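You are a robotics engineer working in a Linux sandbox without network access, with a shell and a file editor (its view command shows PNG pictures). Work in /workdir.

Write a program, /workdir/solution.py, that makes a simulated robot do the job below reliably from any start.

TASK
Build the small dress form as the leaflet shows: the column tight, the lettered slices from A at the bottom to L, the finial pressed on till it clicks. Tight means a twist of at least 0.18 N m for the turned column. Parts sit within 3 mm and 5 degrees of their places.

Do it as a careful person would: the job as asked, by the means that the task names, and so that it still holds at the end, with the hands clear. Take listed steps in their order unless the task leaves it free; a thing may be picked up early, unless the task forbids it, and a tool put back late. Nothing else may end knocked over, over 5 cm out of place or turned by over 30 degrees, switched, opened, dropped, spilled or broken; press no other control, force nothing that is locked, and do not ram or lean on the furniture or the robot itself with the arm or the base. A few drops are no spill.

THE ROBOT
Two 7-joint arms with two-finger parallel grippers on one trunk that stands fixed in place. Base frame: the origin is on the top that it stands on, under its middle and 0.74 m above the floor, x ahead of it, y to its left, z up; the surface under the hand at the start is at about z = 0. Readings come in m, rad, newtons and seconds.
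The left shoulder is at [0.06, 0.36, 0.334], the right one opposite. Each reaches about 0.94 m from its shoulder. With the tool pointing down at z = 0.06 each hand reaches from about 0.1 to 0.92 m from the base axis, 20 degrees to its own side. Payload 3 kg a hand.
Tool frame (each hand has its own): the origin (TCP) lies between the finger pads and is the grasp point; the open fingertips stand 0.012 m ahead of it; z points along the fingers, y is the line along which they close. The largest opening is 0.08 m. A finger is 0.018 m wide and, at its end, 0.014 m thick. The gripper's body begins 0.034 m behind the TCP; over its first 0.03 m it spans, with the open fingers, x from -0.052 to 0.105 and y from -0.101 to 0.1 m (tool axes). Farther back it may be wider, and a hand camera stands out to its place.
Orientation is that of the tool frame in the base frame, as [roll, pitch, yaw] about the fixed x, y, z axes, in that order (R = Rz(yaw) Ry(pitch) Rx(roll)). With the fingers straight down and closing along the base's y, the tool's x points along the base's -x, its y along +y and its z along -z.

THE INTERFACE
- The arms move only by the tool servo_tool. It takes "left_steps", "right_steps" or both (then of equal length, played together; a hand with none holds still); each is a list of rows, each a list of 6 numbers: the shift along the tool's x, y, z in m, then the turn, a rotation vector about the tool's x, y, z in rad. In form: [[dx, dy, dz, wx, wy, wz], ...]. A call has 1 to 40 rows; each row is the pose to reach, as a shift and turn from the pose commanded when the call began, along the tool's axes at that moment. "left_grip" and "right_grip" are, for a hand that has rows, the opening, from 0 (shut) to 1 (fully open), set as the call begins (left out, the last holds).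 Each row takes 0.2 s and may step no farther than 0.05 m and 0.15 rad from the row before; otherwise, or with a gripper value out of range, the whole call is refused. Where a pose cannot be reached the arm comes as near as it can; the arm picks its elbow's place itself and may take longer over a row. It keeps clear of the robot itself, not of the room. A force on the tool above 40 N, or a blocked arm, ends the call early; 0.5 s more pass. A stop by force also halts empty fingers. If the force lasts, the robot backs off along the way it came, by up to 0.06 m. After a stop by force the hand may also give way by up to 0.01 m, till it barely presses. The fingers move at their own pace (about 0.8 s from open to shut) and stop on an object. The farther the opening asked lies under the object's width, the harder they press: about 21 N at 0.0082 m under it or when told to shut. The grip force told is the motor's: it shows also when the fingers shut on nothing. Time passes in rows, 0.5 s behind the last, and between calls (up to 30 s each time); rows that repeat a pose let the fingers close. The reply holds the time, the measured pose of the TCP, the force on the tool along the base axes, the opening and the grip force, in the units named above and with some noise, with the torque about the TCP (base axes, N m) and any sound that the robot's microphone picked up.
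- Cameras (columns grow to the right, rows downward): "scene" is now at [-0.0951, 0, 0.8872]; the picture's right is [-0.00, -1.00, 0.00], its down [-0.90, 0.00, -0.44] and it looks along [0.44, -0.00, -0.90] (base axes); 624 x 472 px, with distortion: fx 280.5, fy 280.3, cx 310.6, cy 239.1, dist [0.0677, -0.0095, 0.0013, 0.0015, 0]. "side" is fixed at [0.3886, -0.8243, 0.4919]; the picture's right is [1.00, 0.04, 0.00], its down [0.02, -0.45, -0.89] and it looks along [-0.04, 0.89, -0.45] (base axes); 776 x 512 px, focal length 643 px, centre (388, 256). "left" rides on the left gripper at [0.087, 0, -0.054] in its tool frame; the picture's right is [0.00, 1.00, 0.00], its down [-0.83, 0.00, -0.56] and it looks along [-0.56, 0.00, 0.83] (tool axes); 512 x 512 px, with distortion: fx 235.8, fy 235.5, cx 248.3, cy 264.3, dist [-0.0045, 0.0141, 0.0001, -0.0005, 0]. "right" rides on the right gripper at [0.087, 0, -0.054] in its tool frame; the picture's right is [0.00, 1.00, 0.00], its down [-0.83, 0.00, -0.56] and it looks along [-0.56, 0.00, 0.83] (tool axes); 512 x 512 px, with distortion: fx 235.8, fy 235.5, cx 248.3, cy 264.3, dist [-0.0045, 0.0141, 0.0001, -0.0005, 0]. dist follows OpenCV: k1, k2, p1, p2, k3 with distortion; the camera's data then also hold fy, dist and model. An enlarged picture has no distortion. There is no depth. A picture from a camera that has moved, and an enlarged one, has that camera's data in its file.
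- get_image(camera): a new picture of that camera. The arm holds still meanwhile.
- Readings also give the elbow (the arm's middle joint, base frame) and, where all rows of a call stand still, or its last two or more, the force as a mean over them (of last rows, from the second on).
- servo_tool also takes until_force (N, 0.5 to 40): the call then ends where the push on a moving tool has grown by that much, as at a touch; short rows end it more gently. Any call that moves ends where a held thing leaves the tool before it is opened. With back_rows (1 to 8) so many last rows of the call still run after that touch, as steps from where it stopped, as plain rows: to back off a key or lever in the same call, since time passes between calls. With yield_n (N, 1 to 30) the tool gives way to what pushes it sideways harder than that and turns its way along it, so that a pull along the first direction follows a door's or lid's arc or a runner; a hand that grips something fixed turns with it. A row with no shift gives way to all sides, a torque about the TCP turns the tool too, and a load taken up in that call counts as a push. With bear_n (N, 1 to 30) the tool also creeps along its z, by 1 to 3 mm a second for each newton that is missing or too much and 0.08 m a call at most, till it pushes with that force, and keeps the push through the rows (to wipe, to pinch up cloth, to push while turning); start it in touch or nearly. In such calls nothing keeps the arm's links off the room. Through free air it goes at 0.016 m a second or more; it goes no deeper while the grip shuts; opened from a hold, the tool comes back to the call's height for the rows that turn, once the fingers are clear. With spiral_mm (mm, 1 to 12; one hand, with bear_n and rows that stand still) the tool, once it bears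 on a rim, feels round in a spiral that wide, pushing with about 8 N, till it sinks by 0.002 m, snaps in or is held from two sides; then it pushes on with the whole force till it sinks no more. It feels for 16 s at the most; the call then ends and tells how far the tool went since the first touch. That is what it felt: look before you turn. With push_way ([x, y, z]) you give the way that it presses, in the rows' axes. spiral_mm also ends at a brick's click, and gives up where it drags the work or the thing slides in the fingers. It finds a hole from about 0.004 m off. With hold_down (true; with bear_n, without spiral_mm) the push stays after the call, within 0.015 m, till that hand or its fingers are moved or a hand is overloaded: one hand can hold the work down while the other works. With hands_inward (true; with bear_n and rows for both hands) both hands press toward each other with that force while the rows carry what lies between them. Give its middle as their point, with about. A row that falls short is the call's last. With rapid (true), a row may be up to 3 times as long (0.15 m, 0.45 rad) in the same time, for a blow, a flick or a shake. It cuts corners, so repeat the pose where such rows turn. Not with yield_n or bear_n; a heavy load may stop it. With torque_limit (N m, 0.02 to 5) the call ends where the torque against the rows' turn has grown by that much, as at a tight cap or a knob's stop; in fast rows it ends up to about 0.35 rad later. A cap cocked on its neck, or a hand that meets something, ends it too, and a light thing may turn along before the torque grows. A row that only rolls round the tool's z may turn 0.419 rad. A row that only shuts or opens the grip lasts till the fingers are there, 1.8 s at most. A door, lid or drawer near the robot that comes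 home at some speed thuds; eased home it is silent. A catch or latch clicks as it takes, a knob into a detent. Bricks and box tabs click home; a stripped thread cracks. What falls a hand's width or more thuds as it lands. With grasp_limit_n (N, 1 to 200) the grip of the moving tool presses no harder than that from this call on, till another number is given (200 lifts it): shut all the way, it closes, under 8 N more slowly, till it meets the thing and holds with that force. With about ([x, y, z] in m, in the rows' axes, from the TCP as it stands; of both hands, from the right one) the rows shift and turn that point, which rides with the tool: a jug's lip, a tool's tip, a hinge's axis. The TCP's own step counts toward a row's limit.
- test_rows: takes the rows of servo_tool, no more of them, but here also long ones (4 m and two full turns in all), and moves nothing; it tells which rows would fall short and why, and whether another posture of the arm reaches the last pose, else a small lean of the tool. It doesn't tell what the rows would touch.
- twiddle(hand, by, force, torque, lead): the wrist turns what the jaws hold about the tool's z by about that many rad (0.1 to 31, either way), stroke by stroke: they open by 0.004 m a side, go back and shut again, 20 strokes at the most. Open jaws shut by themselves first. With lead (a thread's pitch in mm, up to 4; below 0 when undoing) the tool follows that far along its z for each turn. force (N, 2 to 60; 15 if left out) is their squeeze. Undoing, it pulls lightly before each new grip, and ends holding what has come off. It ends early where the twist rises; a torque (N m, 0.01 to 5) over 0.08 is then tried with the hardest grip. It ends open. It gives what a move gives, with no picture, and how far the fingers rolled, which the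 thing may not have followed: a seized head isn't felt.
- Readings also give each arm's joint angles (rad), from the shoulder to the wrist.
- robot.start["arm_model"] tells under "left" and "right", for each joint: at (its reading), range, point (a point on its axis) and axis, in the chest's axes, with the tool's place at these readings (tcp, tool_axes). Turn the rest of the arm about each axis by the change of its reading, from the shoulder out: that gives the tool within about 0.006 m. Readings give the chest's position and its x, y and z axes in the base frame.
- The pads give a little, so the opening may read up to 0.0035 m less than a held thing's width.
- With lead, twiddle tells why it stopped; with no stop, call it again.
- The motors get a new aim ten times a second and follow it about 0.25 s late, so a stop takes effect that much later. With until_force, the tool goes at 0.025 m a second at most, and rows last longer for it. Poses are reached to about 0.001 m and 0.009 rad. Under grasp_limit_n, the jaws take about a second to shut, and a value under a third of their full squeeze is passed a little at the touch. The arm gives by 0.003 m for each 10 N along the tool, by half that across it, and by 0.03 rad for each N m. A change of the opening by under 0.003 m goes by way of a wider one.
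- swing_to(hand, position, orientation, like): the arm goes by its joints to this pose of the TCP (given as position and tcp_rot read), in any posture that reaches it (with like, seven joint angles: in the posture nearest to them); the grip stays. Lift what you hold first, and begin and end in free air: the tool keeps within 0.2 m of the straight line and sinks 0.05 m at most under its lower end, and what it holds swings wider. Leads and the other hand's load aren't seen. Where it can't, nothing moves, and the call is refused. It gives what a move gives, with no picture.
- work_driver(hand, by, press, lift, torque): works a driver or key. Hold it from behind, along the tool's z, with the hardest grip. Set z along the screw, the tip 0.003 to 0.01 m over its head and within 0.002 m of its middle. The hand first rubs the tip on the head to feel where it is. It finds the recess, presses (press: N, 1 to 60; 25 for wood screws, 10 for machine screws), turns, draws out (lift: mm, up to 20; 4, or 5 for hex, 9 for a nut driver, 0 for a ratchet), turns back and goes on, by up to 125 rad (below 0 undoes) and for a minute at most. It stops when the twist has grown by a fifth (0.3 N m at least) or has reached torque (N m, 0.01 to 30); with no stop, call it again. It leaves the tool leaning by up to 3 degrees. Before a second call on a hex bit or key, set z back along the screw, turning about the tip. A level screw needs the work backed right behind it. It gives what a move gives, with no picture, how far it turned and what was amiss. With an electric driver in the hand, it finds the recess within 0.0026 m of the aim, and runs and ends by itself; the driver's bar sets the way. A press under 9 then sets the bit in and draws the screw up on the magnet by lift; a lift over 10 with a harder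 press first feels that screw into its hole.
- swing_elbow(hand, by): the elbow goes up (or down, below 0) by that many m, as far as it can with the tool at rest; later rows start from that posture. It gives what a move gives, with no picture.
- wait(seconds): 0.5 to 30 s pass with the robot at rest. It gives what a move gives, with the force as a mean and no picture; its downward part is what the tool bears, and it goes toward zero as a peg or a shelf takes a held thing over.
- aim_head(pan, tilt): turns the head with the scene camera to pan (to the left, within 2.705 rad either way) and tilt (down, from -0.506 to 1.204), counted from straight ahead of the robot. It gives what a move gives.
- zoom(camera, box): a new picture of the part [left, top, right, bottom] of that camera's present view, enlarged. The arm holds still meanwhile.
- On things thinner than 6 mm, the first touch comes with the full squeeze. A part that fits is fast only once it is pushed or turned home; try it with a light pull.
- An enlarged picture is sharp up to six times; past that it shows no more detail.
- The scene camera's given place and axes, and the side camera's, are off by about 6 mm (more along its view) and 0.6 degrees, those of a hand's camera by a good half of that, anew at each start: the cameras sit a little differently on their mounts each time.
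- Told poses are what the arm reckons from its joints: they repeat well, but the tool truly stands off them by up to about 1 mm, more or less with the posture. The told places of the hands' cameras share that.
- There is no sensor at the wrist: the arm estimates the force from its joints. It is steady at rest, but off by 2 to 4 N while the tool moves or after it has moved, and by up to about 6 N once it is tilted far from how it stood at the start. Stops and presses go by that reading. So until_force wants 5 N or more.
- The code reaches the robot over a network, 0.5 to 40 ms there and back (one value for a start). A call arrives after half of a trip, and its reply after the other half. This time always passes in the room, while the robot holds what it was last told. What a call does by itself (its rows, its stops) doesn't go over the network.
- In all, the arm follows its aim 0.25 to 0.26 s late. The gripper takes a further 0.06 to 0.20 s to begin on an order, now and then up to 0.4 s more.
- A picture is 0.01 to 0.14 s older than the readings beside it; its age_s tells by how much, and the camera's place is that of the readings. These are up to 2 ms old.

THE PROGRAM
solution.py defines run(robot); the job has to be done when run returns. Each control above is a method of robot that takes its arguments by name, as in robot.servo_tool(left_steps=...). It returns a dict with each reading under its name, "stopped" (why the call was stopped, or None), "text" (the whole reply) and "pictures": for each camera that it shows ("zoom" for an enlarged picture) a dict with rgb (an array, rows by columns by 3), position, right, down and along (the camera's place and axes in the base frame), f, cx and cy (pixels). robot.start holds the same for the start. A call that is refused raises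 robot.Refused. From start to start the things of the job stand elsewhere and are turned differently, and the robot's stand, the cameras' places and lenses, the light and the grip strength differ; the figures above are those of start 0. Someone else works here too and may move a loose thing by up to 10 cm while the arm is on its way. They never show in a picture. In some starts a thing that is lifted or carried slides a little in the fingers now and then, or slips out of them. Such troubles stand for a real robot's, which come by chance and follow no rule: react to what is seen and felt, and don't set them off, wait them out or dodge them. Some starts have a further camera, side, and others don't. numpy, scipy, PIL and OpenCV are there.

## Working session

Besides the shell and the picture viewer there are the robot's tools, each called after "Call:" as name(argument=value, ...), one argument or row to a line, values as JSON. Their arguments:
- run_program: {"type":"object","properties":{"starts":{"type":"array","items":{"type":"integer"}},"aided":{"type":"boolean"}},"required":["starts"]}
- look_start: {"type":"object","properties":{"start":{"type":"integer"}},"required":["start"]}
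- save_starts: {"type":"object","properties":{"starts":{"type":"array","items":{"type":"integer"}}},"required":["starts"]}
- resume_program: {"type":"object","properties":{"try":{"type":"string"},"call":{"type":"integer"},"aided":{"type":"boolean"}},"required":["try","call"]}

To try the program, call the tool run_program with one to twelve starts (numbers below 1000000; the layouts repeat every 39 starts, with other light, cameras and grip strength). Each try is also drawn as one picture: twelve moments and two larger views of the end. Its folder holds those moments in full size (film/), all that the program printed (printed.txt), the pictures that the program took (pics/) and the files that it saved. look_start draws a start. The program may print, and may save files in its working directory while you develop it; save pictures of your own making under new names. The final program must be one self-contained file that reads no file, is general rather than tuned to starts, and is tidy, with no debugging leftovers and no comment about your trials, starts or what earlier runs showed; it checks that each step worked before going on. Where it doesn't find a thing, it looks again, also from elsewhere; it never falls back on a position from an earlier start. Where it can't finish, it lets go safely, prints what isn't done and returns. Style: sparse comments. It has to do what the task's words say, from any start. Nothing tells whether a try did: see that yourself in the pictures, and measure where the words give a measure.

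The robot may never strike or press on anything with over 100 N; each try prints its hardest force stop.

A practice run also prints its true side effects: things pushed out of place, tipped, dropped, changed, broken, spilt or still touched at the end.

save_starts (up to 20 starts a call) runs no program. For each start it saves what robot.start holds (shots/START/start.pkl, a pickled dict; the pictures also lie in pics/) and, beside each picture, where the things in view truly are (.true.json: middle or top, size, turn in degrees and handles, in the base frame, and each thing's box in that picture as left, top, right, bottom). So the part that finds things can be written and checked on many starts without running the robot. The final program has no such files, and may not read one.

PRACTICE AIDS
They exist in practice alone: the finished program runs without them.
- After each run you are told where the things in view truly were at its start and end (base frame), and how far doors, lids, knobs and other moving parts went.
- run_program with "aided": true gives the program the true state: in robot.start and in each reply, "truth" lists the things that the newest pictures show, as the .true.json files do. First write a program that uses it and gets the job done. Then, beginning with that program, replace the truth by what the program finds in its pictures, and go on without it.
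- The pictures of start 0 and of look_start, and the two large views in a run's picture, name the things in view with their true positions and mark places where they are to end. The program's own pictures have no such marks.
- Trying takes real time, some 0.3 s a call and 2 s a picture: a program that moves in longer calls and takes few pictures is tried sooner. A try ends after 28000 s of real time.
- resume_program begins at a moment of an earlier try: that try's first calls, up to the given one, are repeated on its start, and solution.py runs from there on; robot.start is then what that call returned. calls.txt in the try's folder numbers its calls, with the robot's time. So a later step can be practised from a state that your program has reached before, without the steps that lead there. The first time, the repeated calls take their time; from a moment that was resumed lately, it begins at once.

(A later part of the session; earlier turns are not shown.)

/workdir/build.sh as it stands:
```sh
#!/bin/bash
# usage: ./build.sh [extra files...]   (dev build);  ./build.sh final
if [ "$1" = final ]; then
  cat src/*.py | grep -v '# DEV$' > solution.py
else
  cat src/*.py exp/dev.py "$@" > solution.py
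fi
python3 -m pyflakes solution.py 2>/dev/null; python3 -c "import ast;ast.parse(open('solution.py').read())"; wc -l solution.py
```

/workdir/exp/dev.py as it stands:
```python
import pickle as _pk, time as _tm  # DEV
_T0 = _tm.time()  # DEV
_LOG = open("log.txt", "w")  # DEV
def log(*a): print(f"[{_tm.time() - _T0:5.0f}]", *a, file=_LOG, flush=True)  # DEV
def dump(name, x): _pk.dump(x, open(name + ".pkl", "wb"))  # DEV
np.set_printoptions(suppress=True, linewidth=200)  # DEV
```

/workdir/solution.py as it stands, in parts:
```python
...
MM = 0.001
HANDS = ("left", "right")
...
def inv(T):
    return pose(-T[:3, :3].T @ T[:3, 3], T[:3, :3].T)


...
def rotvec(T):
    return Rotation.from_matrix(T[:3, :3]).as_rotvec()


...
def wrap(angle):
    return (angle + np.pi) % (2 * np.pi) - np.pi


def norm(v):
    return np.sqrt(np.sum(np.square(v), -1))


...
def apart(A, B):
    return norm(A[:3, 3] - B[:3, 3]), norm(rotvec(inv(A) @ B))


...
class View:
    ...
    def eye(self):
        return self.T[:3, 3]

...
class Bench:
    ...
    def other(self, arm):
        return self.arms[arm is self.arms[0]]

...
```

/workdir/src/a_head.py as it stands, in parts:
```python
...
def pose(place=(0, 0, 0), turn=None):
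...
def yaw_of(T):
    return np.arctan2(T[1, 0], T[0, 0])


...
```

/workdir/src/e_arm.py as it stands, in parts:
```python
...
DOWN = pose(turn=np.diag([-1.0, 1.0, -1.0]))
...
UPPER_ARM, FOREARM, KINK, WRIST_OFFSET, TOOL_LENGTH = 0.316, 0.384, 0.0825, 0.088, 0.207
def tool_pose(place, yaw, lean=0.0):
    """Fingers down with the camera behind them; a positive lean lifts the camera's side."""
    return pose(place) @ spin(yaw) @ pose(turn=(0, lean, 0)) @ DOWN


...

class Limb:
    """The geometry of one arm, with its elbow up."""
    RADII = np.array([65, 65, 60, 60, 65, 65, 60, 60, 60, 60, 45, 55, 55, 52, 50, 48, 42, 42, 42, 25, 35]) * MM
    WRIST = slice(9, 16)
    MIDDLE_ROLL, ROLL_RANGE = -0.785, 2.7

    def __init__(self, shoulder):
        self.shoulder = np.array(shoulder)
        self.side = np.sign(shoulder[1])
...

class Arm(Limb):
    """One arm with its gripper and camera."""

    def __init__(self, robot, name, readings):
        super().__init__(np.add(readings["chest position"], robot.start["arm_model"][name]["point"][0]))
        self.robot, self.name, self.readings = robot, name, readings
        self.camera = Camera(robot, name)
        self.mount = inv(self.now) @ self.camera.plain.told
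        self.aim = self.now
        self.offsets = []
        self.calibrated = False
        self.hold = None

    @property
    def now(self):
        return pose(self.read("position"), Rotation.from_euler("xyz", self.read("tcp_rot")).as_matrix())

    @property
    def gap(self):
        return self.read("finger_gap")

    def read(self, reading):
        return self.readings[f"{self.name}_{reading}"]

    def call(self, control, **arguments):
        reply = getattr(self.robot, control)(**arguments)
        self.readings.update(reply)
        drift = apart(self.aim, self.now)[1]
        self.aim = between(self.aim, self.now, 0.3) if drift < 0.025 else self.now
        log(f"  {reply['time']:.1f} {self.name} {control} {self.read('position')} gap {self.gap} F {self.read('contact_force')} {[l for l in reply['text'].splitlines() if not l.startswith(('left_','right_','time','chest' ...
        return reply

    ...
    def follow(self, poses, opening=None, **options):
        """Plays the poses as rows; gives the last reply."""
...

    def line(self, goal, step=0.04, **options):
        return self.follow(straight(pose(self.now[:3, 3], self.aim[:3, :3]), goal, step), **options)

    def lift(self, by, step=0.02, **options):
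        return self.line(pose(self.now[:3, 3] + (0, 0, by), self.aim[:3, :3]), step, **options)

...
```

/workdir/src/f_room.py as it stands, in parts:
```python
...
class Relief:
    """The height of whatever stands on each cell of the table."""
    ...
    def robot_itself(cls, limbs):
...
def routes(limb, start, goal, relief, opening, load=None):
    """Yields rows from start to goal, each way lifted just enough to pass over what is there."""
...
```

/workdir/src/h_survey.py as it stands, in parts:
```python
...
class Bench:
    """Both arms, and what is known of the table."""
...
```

View /workdir/runs/006_start0/film.png

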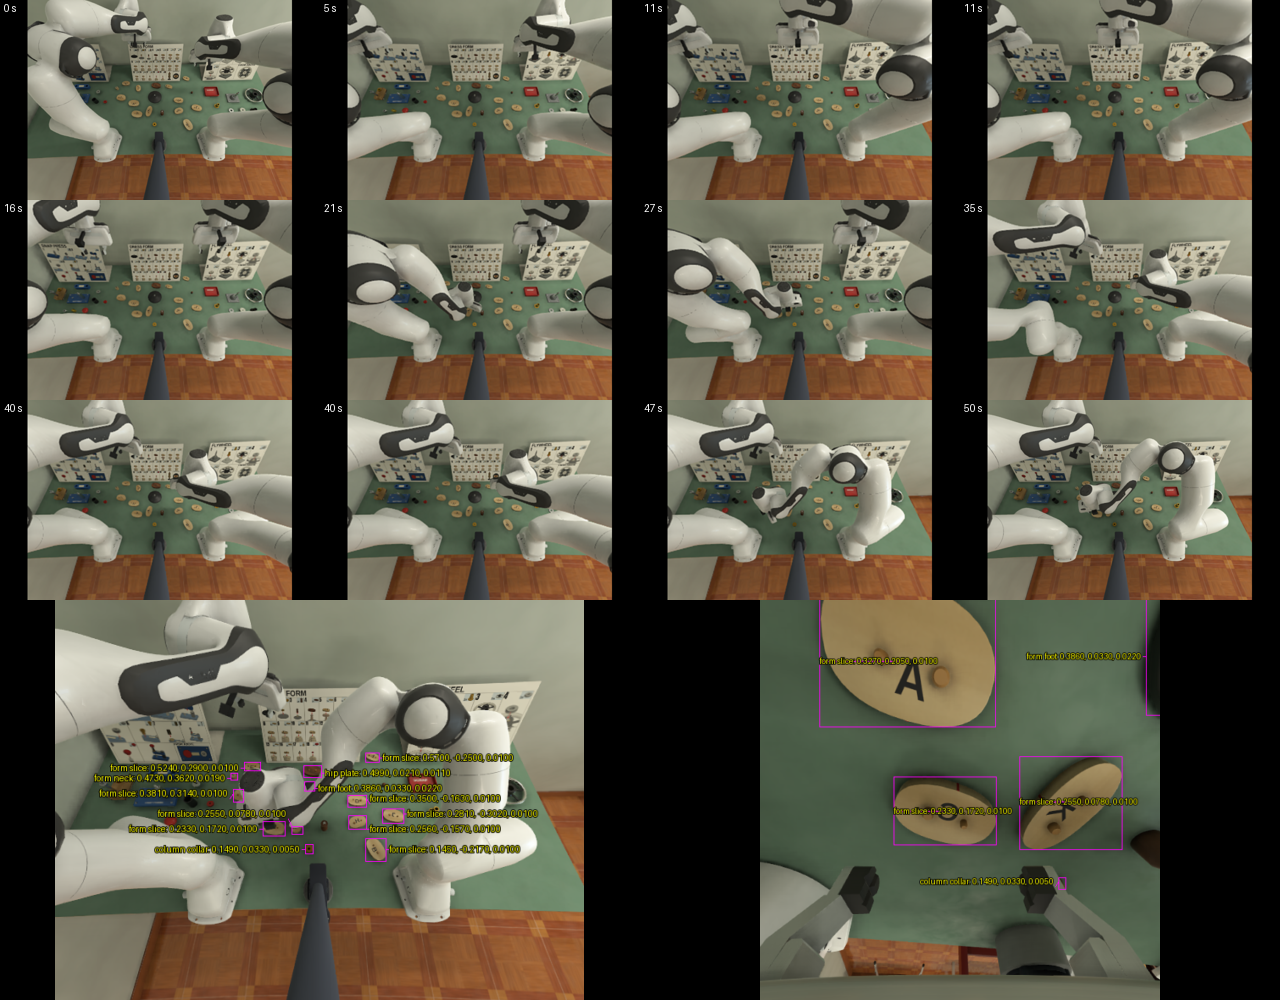

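```bash
cd /workdir; cat > exp/e4.py <<'EOF'
def run(robot):
    b = Bench(robot)
    arm = b.arms[0]
    b.ground = Relief(Relief.robot_itself(b.arms) + 0.06)
    log('q', arm.read('joint angles'), arm.read('elbow'))
    rec=[(arm.now, arm.read('joint angles'))]
    start = pose(arm.now[:3, 3], arm.aim[:3, :3])
    rows = next(routes(arm, start, arm.parks[0], b.ground, 0.08))
    r = robot.test_rows(**arm.rows(rows[:10])); log({k:v for k,v in r.items() if k!='pictures'})
    r = robot.test_rows(**arm.rows(rows)); log({k:v for k,v in r.items() if k!='pictures'})
    for T in rows[:26]:
        arm.follow([T])
        log('q', arm.read('joint angles'), arm.read('elbow'), round(yaw_of(T@DOWN),2))
        rec.append((T, arm.read('joint angles')))
    dump('rec', rec)
EOF
./build.sh exp/e4.py
```

```text
1023 solution.py
```

Call:
resume_program(
  try="006_start0",
  call=42,
)

```text
start 0: the program ran to its end; ended at 48 s after 31 calls; force stops 0; side effects: none; picture: runs/007_start0/film.png
truly, at the start (base frame, m): form foot middle [0.386, 0.033, 0.022], turned -92.0 degrees; column collar middle [0.149, 0.033, 0.005], turned -37.0 degrees; hip plate middle [0.499, 0.021, 0.011], turned -99.0 degrees; form slice middle [0.327, 0.205, 0.01], turned -94.0 degrees; form slice middle [0.145, -0.217, 0.01], turned -155.0 degrees; form slice middle [0.233, 0.172, 0.01], turned 80.0 degrees; form slice middle [0.35, -0.163, 0.01], turned -96.0 degrees; form slice middle [0.524, 0.29, 0.01], turned -88.0 degrees; form slice middle [0.57, -0.25, 0.01], turned 63.0 degrees; form slice middle [0.472, 0.177, 0.01], turned 6.0 degrees; form slice middle [0.256, -0.157, 0.01], turned 110.0 degrees; form slice middle [0.381, 0.314, 0.01], turned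 79.0 degrees; form slice middle [0.281, -0.302, 0.01], turned 76.0 degrees; form slice middle [0.255, 0.078, 0.01], turned 165.0 degrees; form slice middle [0.486, -0.09, 0.011], turned -110.0 degrees; form neck middle [0.473, 0.362, 0.019], turned 3.0 degrees
truly, at the end (base frame, m): form foot middle [0.386, 0.033, 0.022], turned -92.0 degrees; column collar middle [0.149, 0.033, 0.005], turned -37.0 degrees; hip plate middle [0.499, 0.021, 0.011], turned -99.0 degrees; form slice middle [0.327, 0.205, 0.01], turned -94.0 degrees; form slice middle [0.145, -0.217, 0.01], turned -155.0 degrees; form slice middle [0.233, 0.172, 0.01], turned 80.0 degrees; form slice middle [0.35, -0.163, 0.01], turned -96.0 degrees; form slice middle [0.524, 0.29, 0.01], turned -88.0 degrees; form slice middle [0.57, -0.25, 0.01], turned 63.0 degrees; form slice middle [0.472, 0.177, 0.01], turned 6.0 degrees; form slice middle [0.256, -0.157, 0.01], turned 110.0 degrees; form slice middle [0.381, 0.314, 0.01], turned 79.0 degrees; form slice middle [0.281, -0.302, 0.01], turned 76.0 degrees; form slice middle [0.255, 0.078, 0.01], turned 165.0 degrees; form slice middle [0.486, -0.09, 0.011], turned -110.0 degrees; form neck middle [0.473, 0.362, 0.019], turned 3.0 degrees
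```

```bash
cd /workdir; d=$(ls -td runs/*/ | head -1); echo $d; grep -v servo_tool $d/log.txt | cut -c1-600
```

```text
runs/007_start0/
[   39] q [-0.248, 0.148, 1.065, 2.857, -0.559, 0.244, -1.693] [0.1609, 0.311, 0.641]
[   39] {'stopped': None, 'text': 'every row is in reach', 'every row is in reach': ''}
[   40] {'stopped': None, 'text': 'left hand would fall short: row 28, 29, 30, 31 (row 28: joint 2, 7 at its end (1 is at the shoulder); short by 0.006 m and 1.745 rad; another posture of the arm reaches the last pose)', 'left hand would fall short': 'row 28, 29, 30, 31 (row 28: joint 2, 7 at its end (1 is at the shoulder); short by 0.006 m and 1.745 rad; another posture of the arm reaches the last pose)'}
[   41] q [-0.368, 0.117, 1.213, 2.869, -0.445, 0.251, -1.775] [0.149, 0.311, 0.6451] -3.05
[   43] q [-0.939, 0.11, 1.751, 2.901, -0.401, 0.276, -1.737] [0.1371, 0.328, 0.6501] -2.93
[   43] q [-1.157, 0.19, 1.885, 2.892, -0.548, 0.351, -1.553] [0.146, 0.36, 0.6491] -2.81
[   44] q [-1.278, 0.257, 1.944, 2.885, -0.606, 0.421, -1.445] [0.1479, 0.3871, 0.6469] -2.69
[   45] q [-1.393, 0.323, 2.0, 2.882, -0.656, 0.487, -1.34] [0.1461, 0.4129, 0.6451] -2.57
[   46] q [-1.477, 0.375, 2.037, 2.875, -0.677, 0.545, -1.26] [0.141, 0.434, 0.642] -2.45
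[   47] q [-1.583, 0.421, 2.091, 2.875, -0.679, 0.593, -1.19] [0.1309, 0.4521, 0.6389] -2.33
[   49] q [-1.66, 0.473, 2.122, 2.869, -0.693, 0.656, -1.11] [0.1201, 0.471, 0.6348] -2.21
[   50] q [-1.735, 0.522, 2.14, 2.864, -0.698, 0.702, -1.038] [0.1089, 0.4889, 0.63] -2.08
[   50] q [-1.822, 0.559, 2.185, 2.859, -0.684, 0.752, -0.983] [0.094, 0.5, 0.6269] -1.96
[   51] q [-1.88, 0.593, 2.197, 2.847, -0.684, 0.799, -0.92] [0.082, 0.5111, 0.6231] -1.84
[   52] q [-1.951, 0.644, 2.218, 2.84, -0.686, 0.852, -0.848] [0.0649, 0.524, 0.617] -1.72
[   53] q [-2.026, 0.67, 2.248, 2.829, -0.667, 0.892, -0.805] [0.0491, 0.5282, 0.614] -1.6
[   53] q [-2.086, 0.707, 2.265, 2.817, -0.663, 0.941, -0.738] [0.0339, 0.5351, 0.609] -1.48
[   55] q [-2.142, 0.737, 2.281, 2.803, -0.658, 0.984, -0.665] [0.0189, 0.5391, 0.604] -1.36
[   56] q [-2.211, 0.761, 2.311, 2.787, -0.637, 1.025, -0.614] [0.0028, 0.5389, 0.601] -1.24
[   56] q [-2.264, 0.789, 2.328, 2.773, -0.63, 1.066, -0.541] [-0.012, 0.5401, 0.5969] -1.12
[   57] q [-2.325, 0.803, 2.353, 2.756, -0.609, 1.101, -0.483] [-0.0252, 0.5359, 0.5949] -1.0
[   58] q [-2.37, 0.826, 2.365, 2.737, -0.602, 1.136, -0.414] [-0.0371, 0.5362, 0.592] -0.88
[   59] q [-2.402, 0.855, 2.37, 2.719, -0.602, 1.182, -0.332] [-0.0478, 0.5369, 0.5859] -0.76
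[   59] q [-2.421, 0.885, 2.365, 2.697, -0.613, 1.227, -0.239] [-0.058, 0.54, 0.5798] -0.64
[   61] q [-2.442, 0.909, 2.37, 2.672, -0.613, 1.272, -0.154] [-0.066, 0.541, 0.5749] -0.52
[   62] q [-2.442, 0.904, 2.353, 2.625, -0.618, 1.302, -0.066] [-0.0651, 0.542, 0.5751] -0.39
[   63] q [-2.463, 0.881, 2.351, 2.581, -0.604, 1.316, 0.005] [-0.0641, 0.536, 0.58] -0.27
[   63] q [-2.461, 0.862, 2.334, 2.529, -0.6, 1.337, 0.084] [-0.06, 0.5342, 0.5829] -0.15
[   64] q [-2.477, 0.833, 2.33, 2.48, -0.583, 1.349, 0.162] [-0.057, 0.5279, 0.5889] -0.03
```

```bash
cd /workdir; python3 - <<'EOF'
import re
s=open('src/e_arm.py').read()
a=s.index('class Limb:'); b=s.index('class Arm(Limb):')
new='''def turns(axis, angles):
    vectors = np.multiply.outer(angles, np.eye(3)[axis])
    return Rotation.from_rotvec(vectors.reshape(-1, 3)).as_matrix().reshape(vectors.shape + (3,))


class Limb:
    """The geometry of one arm. Postures are arrays of seven joint angles, one row for each."""
    AXES = (2, 1, 2, 1, 2, 1, 2)
    LINKS = np.array([(0, 0, 0), (0, 0, UPPER_ARM), (KINK, 0, 0), (-KINK, 0, FOREARM), (0, 0, 0),
                      (-WRIST_OFFSET, 0, 0), (0, 0, TOOL_LENGTH)])
    # Spheres that cover the right arm: link, middle from the link's end, radius, in mm.
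    SPHERES = np.array([(0, 0, 0, -140, 65), (0, 0, 0, 0, 65), (0, 0, 75, 0, 60), (0, 0, -75, 0, 60), (1, 0, 0, -186, 65),
                        (1, 0, 0, -86, 65), (2, 0, 50, 0, 60), (2, 0, -50, 0, 60), (3, 0, 0, -300, 60), (3, 0, 0, -210, 60),
                        (4, 0, 65, -100, 45), (4, 0, 0, 0, 55), (4, 0, 75, 0, 55), (6, 0, 0, -250, 52), (6, 0, 0, -200, 50),
                        (6, 0, 0, -140, 48), (6, 0, 0, -72, 42), (6, 0, 68, -72, 42), (6, 0, -68, -72, 42),
                        (6, 94, 0, -64, 25), (6, 0, 0, -15, 35)])
    RADII, WRIST = SPHERES[:, 4] * MM, slice(9, 16)

    def __init__(self, shoulder, ranges):
        self.shoulder, self.ranges = np.array(shoulder), np.array(ranges)
        self.side = np.sign(shoulder[1])
        self.signs = np.where(np.equal(self.AXES, 2), -self.side, 1)
        self.middle_roll = self.ranges[6].mean()
        self.parks = [tool_pose(self.shoulder + (0.43 * np.cos(a), 0.43 * np.sin(a), 0.07), a)
                      for a in self.side * np.array([0.45, 0.95, 0.0, -0.45])]

    def bearing(self, points):
        return np.arctan2(points[..., 1] - self.shoulder[1], points[..., 0] - self.shoulder[0])

    def links(self, postures):
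        """The pose of each link's end; the last is the tool's."""
        frames = np.tile(np.eye(4), (len(postures), 7, 1, 1))
        axes, place = np.eye(3), self.shoulder
        for k, angles in enumerate(np.transpose(postures * self.signs)):
            axes = axes @ turns(self.AXES[k], angles)
            place = place + axes @ self.LINKS[k]
            frames[:, k, :3, :3], frames[:, k, :3, 3] = axes, place
        return frames

    def upright(self, poses):
        """Postures with the elbow straight up that come near the poses."""
        flange = poses[:, :3, 3] - TOOL_LENGTH * poses[:, :3, 2]
        bearing = self.bearing(flange)
        local = turns(2, -bearing) @ poses[:, :3, :3]
        pitch = np.arctan2(local[:, 0, 2], local[:, 2, 2]) % (2 * np.pi)
        local = turns(1, -pitch) @ local
        roll = self.middle_roll + wrap(self.signs[6] * np.arctan2(local[:, 1, 0], local[:, 0, 0]) - self.middle_roll)
        out = norm(flange[:, :2] - self.shoulder[:2]) + WRIST_OFFSET * np.cos(pitch)
        up = flange[:, 2] - self.shoulder[2] - WRIST_OFFSET * np.sin(pitch)
        a, b, c = np.hypot(UPPER_ARM, KINK), np.hypot(FOREARM, KINK), np.clip(np.hypot(out, up), 0.2, 0.7)
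        upper = np.arctan2(out, up) - np.arccos((a * a + c * c - b * b) / (2 * a * c)) - np.arctan(KINK / UPPER_ARM)
        fore = np.arctan2(out, up) + np.arccos((b * b + c * c - a * a) / (2 * b * c)) + np.arctan(KINK / FOREARM)
        return np.stack([self.signs[0] * bearing, upper, 0 * c, fore - upper, 0 * c, pitch - fore, roll], 1)

    def postures(self, poses, like=None):
        """Postures for the poses, and their strain: zero if easy, one or more if out of reach."""
        poses = np.asarray(poses)
        postures = self.upright(poses) if like is None else np.tile(like, (len(poses), 1))
        for _ in range(14):
            frames = self.links(postures)
            tool = frames[:, 6]
            error = np.c_[poses[:, :3, 3] - tool[:, :3, 3],
                          0.2 * Rotation.from_matrix(poses[:, :3, :3] @ tool[:, :3, :3].transpose(0, 2, 1)).as_rotvec()]
            if norm(error).max() < 0.3 * MM:
                break
            axes = frames[:, range(7), :3, self.AXES].transpose(1, 0, 2) * self.signs[:, None]
            slopes = np.dstack([np.cross(axes, tool[:, None, :3, 3] - frames[:, np.r_[0, :6], :3, 3]), 0.2 * axes])
            step = (slopes @ np.linalg.solve(slopes.transpose(0, 2, 1) @ slopes + 2e-5 * np.eye(6), error[..., None]))[..., 0]
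            postures = postures + step / np.maximum(1, norm(step) / 0.35)[:, None]
        spare = np.minimum(postures - self.ranges[:, 0], self.ranges[:, 1] - postures) / (0.6, 0.4, 2, 0.2, 1.6, 0.4, 0.5)
        strain = np.max([1.25 * (1 - spare.min(1)), (1.05 - postures[:, 3]) / 0.35, 0 * spare[:, 0]], 0)
        return postures, np.where(norm(error) < MM, strain, np.inf)

    def spheres(self, postures):
        frames = self.links(postures)[:, self.SPHERES[:, 0]]
        middles = self.SPHERES[:, 1:4] * (1, -self.side, 1) * MM
        return np.einsum("nkij,kj->nki", frames[..., :3, :3], middles) + frames[..., :3, 3]

    def gap_to(self, postures, other, other_posture):
        """The least room between this arm in any of the postures and the other arm."""
        distance = norm(self.spheres(postures)[..., None, :] - other.spheres(other_posture[None])[0])
        return np.min(distance - self.RADII[:, None] - self.RADII)


'''
s=s[:a]+new+s[b:]
s=s.replace('''        super().__init__(np.add(readings["chest position"], robot.start["arm_model"][name]["point"][0]))''','''        model = robot.start["arm_model"][name]
        super().__init__(np.add(readings["chest position"], model["point"][0]), model["range"])''')
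s=s.replace('''    @property
    def gap(self):''','''    @property
    def posture(self):
        return np.array(self.read("joint angles"))

    @property
    def gap(self):''')
s=s.replace('''    def line(self, goal,''','''    def swing(self, goal, posture):
        reply = self.call("swing_to", hand=self.name, position=goal[:3, 3].tolist(), like=posture.tolist(),
                          orientation=Rotation.from_matrix(goal[:3, :3]).as_euler("xyz").tolist())
        self.aim = goal if apart(goal, self.now)[1] < 0.025 else self.now
        return reply

    def line(self, goal,''')
s=s.replace("gap {self.gap} F","q {self.read('joint angles')} gap {self.gap} F")
open('src/e_arm.py','w').write(s)
EOF
cat > exp/e5.py <<'EOF'
def run(robot):
    b = Bench(robot)
    arm = b.arms[0]
    def sw(T):
        q,s = arm.postures([T]); log('want', q.round(3), s)
        t=b.readings['time']; q0=arm.posture
        try:
            r = arm.swing(T, q[0]); log('   dt', round(r['time']-t,2), 'dq', (arm.posture-q0).round(2), 'err', (arm.now[:3,3]-T[:3,3]).round(4), rotvec(inv(T)@arm.now).round(4))
        except robot.Refused as e: log('refused', e)
    sw(tool_pose((0.45,0.2,0.35),0))
    sw(tool_pose((0.45,0.2,0.35),-2.5))
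    sw(tool_pose((0.25,0.08,0.08),-2.5))
    sw(tool_pose((0.35,0.45,0.08),0.5))
    sw(tool_pose((0.33,0.2,0.05),0.0))
    sw(tool_pose((0.33,0.21,0.05),0.0))
    sw(tool_pose((0.35,-0.12,0.04),-1.0))
    arm.lift(0.1)
    sw(tool_pose((0.5,0.25,0.15),-3.0))
    sw(tool_pose((0.66,0.03,0.12),-3.0))
    sw(tool_pose((0.52,-0.05,0.08),-3.0))
    sw(tool_pose((0.5,0.8,0.12),-2.6))
    sw(arm.parks[0])
EOF
./build.sh exp/e5.py; python3 - <<'EOF'
import os,pickle,time
os.chdir('/workdir/tmp')
import sys; sys.path.insert(0,'/workdir')
from solution import *
s=pickle.load(open('../shots/0/start.pkl','rb'))
for n in HANDS:
    m=s['arm_model'][n]
    L=Limb(np.add(s['chest position'],m['point'][0]),m['range'])
    T=L.links(np.array([m['at']]))[0,6]; print(T.round(4), m['tcp'])
    print(L.postures([T, tool_pose((0.3,0.1,0.01),1,0.4), tool_pose((0.2,0.1*L.side,0.01),-1,0.0)]))
    P=np.array([tool_pose((0.3,0.1,0.01),a,0.4) for a in np.linspace(-3,3,200)])
    t=time.time(); q,st=L.postures(P); print(time.time()-t, st[::10].round(1))
EOF
```

```text
1063 solution.py
[[-1.      0.0003  0.      0.6643]
 [ 0.0003  1.     -0.0001  0.1466]
 [-0.     -0.0001 -1.      0.2946]
 [ 0.      0.      0.      1.    ]] [0.6643, 0.1467, -0.0394]Traceback (most recent call last):
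  File "<stdin>", line 10, in <module>
  File "/workdir/solution.py", line 584, in postures
    slopes = np.dstack([np.cross(axes, tool[:, None, :3, 3] - frames[:, np.r_[0, :6], :3, 3]), 0.2 * axes])
                                       ~~~~~~~~~~~~~~~~~~~~~^~~~~~~~~~~~~~~~~~~~~~~~~~~~~~~~
ValueError: operands could not be broadcast together with shapes (3,1,3) (7,3,3) 
```

Call:
run_program(
  starts=[0],
  aided=true,
)

```text
start 0: the program ran to its end; ended at 30 s after 13 calls; force stops 2, the hardest at 46 N; side effects: none; picture: runs/008_start0/film.png
truly, at the start (base frame, m): form foot middle [0.386, 0.033, 0.022], turned -92.0 degrees; column collar middle [0.149, 0.033, 0.005], turned -37.0 degrees; hip plate middle [0.499, 0.021, 0.011], turned -99.0 degrees; form slice middle [0.327, 0.205, 0.01], turned -94.0 degrees; form slice middle [0.145, -0.217, 0.01], turned -155.0 degrees; form slice middle [0.233, 0.172, 0.01], turned 80.0 degrees; form slice middle [0.35, -0.163, 0.01], turned -96.0 degrees; form slice middle [0.524, 0.29, 0.01], turned -88.0 degrees; form slice middle [0.57, -0.25, 0.01], turned 63.0 degrees; form slice middle [0.472, 0.177, 0.01], turned 6.0 degrees; form slice middle [0.256, -0.157, 0.01], turned 110.0 degrees; form slice middle [0.381, 0.314, 0.01], turned 79.0 degrees; form slice middle [0.281, -0.302, 0.01], turned 76.0 degrees; form slice middle [0.255, 0.078, 0.01], turned 165.0 degrees; form slice middle [0.486, -0.09, 0.011], turned -110.0 degrees; form neck middle [0.473, 0.362, 0.019], turned 3.0 degrees
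truly, at the end (base frame, m): form foot middle [0.386, 0.033, 0.022], turned -92.0 degrees; column collar middle [0.149, 0.033, 0.005], turned -37.0 degrees; hip plate middle [0.499, 0.021, 0.011], turned -99.0 degrees; form slice middle [0.327, 0.205, 0.01], turned -94.0 degrees; form slice middle [0.145, -0.217, 0.01], turned -155.0 degrees; form slice middle [0.233, 0.172, 0.01], turned 80.0 degrees; form slice middle [0.35, -0.163, 0.01], turned -96.0 degrees; form slice middle [0.524, 0.29, 0.01], turned -88.0 degrees; form slice middle [0.569, -0.249, 0.01], turned 63.0 degrees; form slice middle [0.472, 0.177, 0.01], turned 6.0 degrees; form slice middle [0.256, -0.157, 0.01], turned 110.0 degrees; form slice middle [0.381, 0.314, 0.01], turned 79.0 degrees; form slice middle [0.281, -0.302, 0.01], turned 76.0 degrees; form slice middle [0.255, 0.078, 0.01], turned 165.0 degrees; form slice middle [0.486, -0.09, 0.011], turned -110.0 degrees; form neck middle [0.473, 0.362, 0.019], turned 3.0 degrees
```

```bash
cd /workdir; d=$(ls -td runs/*/ | head -1); echo $d; cat $d/log.txt | cut -c1-300
```

```text
runs/008_start0/
[    0] want [[ 0.389 -0.397  0.     2.438  0.     1.101  0.389]] [0.]
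[    2]   1.9 left swing_to [0.4497, 0.1999, 0.3502] q [0.384, -0.4, 0.005, 2.44, 0.0, 1.1, 0.391] gap 0.0801 F [0.6, 0.4, 0.3] []
[    2]    dt 1.9 dq [ 0.15 -0.71 -0.11  0.69  0.04  0.02  0.03] err [-0.0003 -0.0001  0.0002] [-0.0016 -0.003   0.0004]
[    2] want [[ 0.389 -0.397  0.     2.438  0.     1.101 -2.111]] [0.]
[    7]   6.0 left swing_to [0.4497, 0.2, 0.3495] q [0.428, -0.398, -0.035, 2.438, -0.016, 1.101, -2.098] gap 0.0801 F [-0.2, 0.5, -0.6] []
[    7]    dt 4.1 dq [ 0.04  0.   -0.04 -0.   -0.02  0.   -2.49] err [-0.0003  0.     -0.0005] [0.0016 0.     0.0006]
[    7] want [[ 0.975  0.034  0.     2.907  0.     0.2   -1.525]] [0.44106118]
[   10]   7.9 left swing_to [0.2492, 0.0802, 0.0799] q [0.853, 0.035, 0.115, 2.909, -0.028, 0.199, -1.503] gap 0.0801 F [1.3, -0.1, 0.0] []
[   10]    dt 1.9 dq [ 0.42  0.43  0.15  0.47 -0.01 -0.9   0.6 ] err [-0.0008  0.0002 -0.0001] [-0.0004  0.002  -0.0004]
[   10] want [[-0.301 -0.033  0.     3.012  0.     0.163  0.199]] [1.09388669]
[   13]   10.9 left swing_to [0.35, 0.4502, 0.0804] q [-0.197, -0.035, -0.108, 3.012, -0.002, 0.162, 0.197] gap 0.0801 F [0.1, -0.6, -0.3] []
[   13]    dt 3.0 dq [-1.05 -0.07 -0.22  0.1   0.03 -0.04  1.7 ] err [0.     0.0002 0.0004] [ 0.0036 -0.002  -0.0016]
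[   13] want [[0.535 0.133 0.    2.957 0.    0.051 0.535]] [0.75098954]
[   15]   13.0 left swing_to [0.3296, 0.1998, 0.0496] q [0.501, 0.134, 0.014, 2.955, -0.077, 0.056, 0.597] gap 0.0801 F [0.9, 3.2, 0.6] []
[   15]    dt 2.1 dq [ 0.7   0.17  0.12 -0.06 -0.08 -0.11  0.4 ] err [-0.0004 -0.0002 -0.0004] [-0.0036  0.002  -0.0036]
[   15] want [[0.507 0.127 0.    2.971 0.    0.043 0.507]] [0.84118376]
[   17]   13.8 left swing_to [0.3296, 0.2098, 0.0496] q [0.466, 0.127, 0.023, 2.969, -0.073, 0.047, 0.565] gap 0.0801 F [1.7, -0.9, -0.4] []
[   17]    dt 0.8 dq [-0.03 -0.01  0.01  0.01  0.   -0.01 -0.03] err [-0.0004 -0.0002 -0.0004] [-0.0016  0.002  -0.0036]
[   17] want [[1.027 0.551 0.    2.154 0.    0.437 0.027]] [0.]
[   19]   15.8 left swing_to [0.3495, -0.1206, 0.0394] q [1.009, 0.553, 0.017, 2.152, -0.021, 0.438, 0.045] gap 0.0801 F [1.1, 1.7, 0.3] []
[   19]    dt 2.0 dq [ 0.54  0.43 -0.01 -0.82  0.05  0.39 -0.52] err [-0.0005 -0.0006 -0.0006] [-0.0004  0.002  -0.0034]
[   21]   17.3 left servo_tool [0.3498, -0.1198, 0.1396] q [0.99, 0.323, 0.037, 2.185, -0.017, 0.632, 0.044] gap 0.0801 F [1.2, -0.4, -3.0] []
[   21] want [[ 0.245  0.052  0.     2.555  0.     0.535 -2.755]] [0.]
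[   25]   21.7 left swing_to [0.5003, 0.2499, 0.1505] q [0.288, 0.052, -0.042, 2.553, 0.007, 0.536, -2.759] gap 0.0801 F [-0.6, -0.7, -1.2] []
[   25]    dt 4.4 dq [-0.7  -0.27 -0.08  0.37  0.02 -0.1  -2.8 ] err [ 0.0003 -0.0001  0.0005] [-0.0016 -0.      0.0006]
[   25] want [[ 0.503  0.67   0.     1.657  0.     0.814 -2.497]] [0.]
[   27]   23.4 left swing_to [0.5984, 0.1474, 0.1473] q [0.365, 0.344, 0.012, 2.133, -0.017, 0.641, -2.588] gap 0.0801 F [-6.4, 2.1, 2.8] ['stops so far: 1, the hardest at 40 N', 'stopped (left hand): the force on the tool passed its limit at 40 N (the readings are from after the stop); the commande
[   27]    dt 1.7 dq [ 0.08  0.29  0.05 -0.42 -0.02  0.1   0.17] err [-0.0616  0.1174  0.0273] [-0.0063  0.0231 -0.0223]
[   27] want [[ 0.728  0.574  0.     1.959  0.     0.609 -2.272]] [0.]
[   29]   24.7 left swing_to [0.5194, -0.0505, 0.0799] q [0.744, 0.572, -0.014, 1.96, 0.01, 0.609, -2.276] gap 0.0801 F [0.9, 0.8, 0.0] ['stops so far: 1, the hardest at 40 N']
[   29]    dt 1.3 dq [ 0.38  0.23 -0.03 -0.17  0.03 -0.03  0.31] err [-0.0006 -0.0005 -0.0001] [ 0.0016  0.001  -0.0014]
[   29] want [[-0.785  0.508  0.     1.942  0.     0.692 -3.385]] [0.59414541]
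[   31]   26.0 left swing_to [0.5536, -0.0049, 0.0881] q [0.674, 0.543, -0.035, 1.998, -0.03, 0.565, -2.339] gap 0.0801 F [-5.6, 3.7, 2.8] ['stops so far: 2, the hardest at 46 N', 'stopped (left hand): the force on the tool passed its limit at 46 N (the readings are from after the stop); the command
[   31]    dt 1.3 dq [-0.07 -0.03 -0.02  0.04 -0.04 -0.04 -0.06] err [ 0.0536 -0.8049 -0.0319] [-0.0104  0.0482  0.4065]
[   31] want [[-0.45  -0.403  0.     2.303  0.     1.242  0.   ]] [0.]
[   35]   29.8 left swing_to [0.4469, 0.5468, 0.4037] q [-0.431, -0.403, -0.017, 2.302, -0.003, 1.243, 0.003] gap 0.0801 F [2.5, 0.2, -0.6] ['stops so far: 2, the hardest at 46 N']
[   35]    dt 3.8 dq [-1.1  -0.95  0.02  0.3   0.03  0.68  2.34] err [-0.0003 -0.0002 -0.0003] [ 0.0036  0.002  -0.0006]
```

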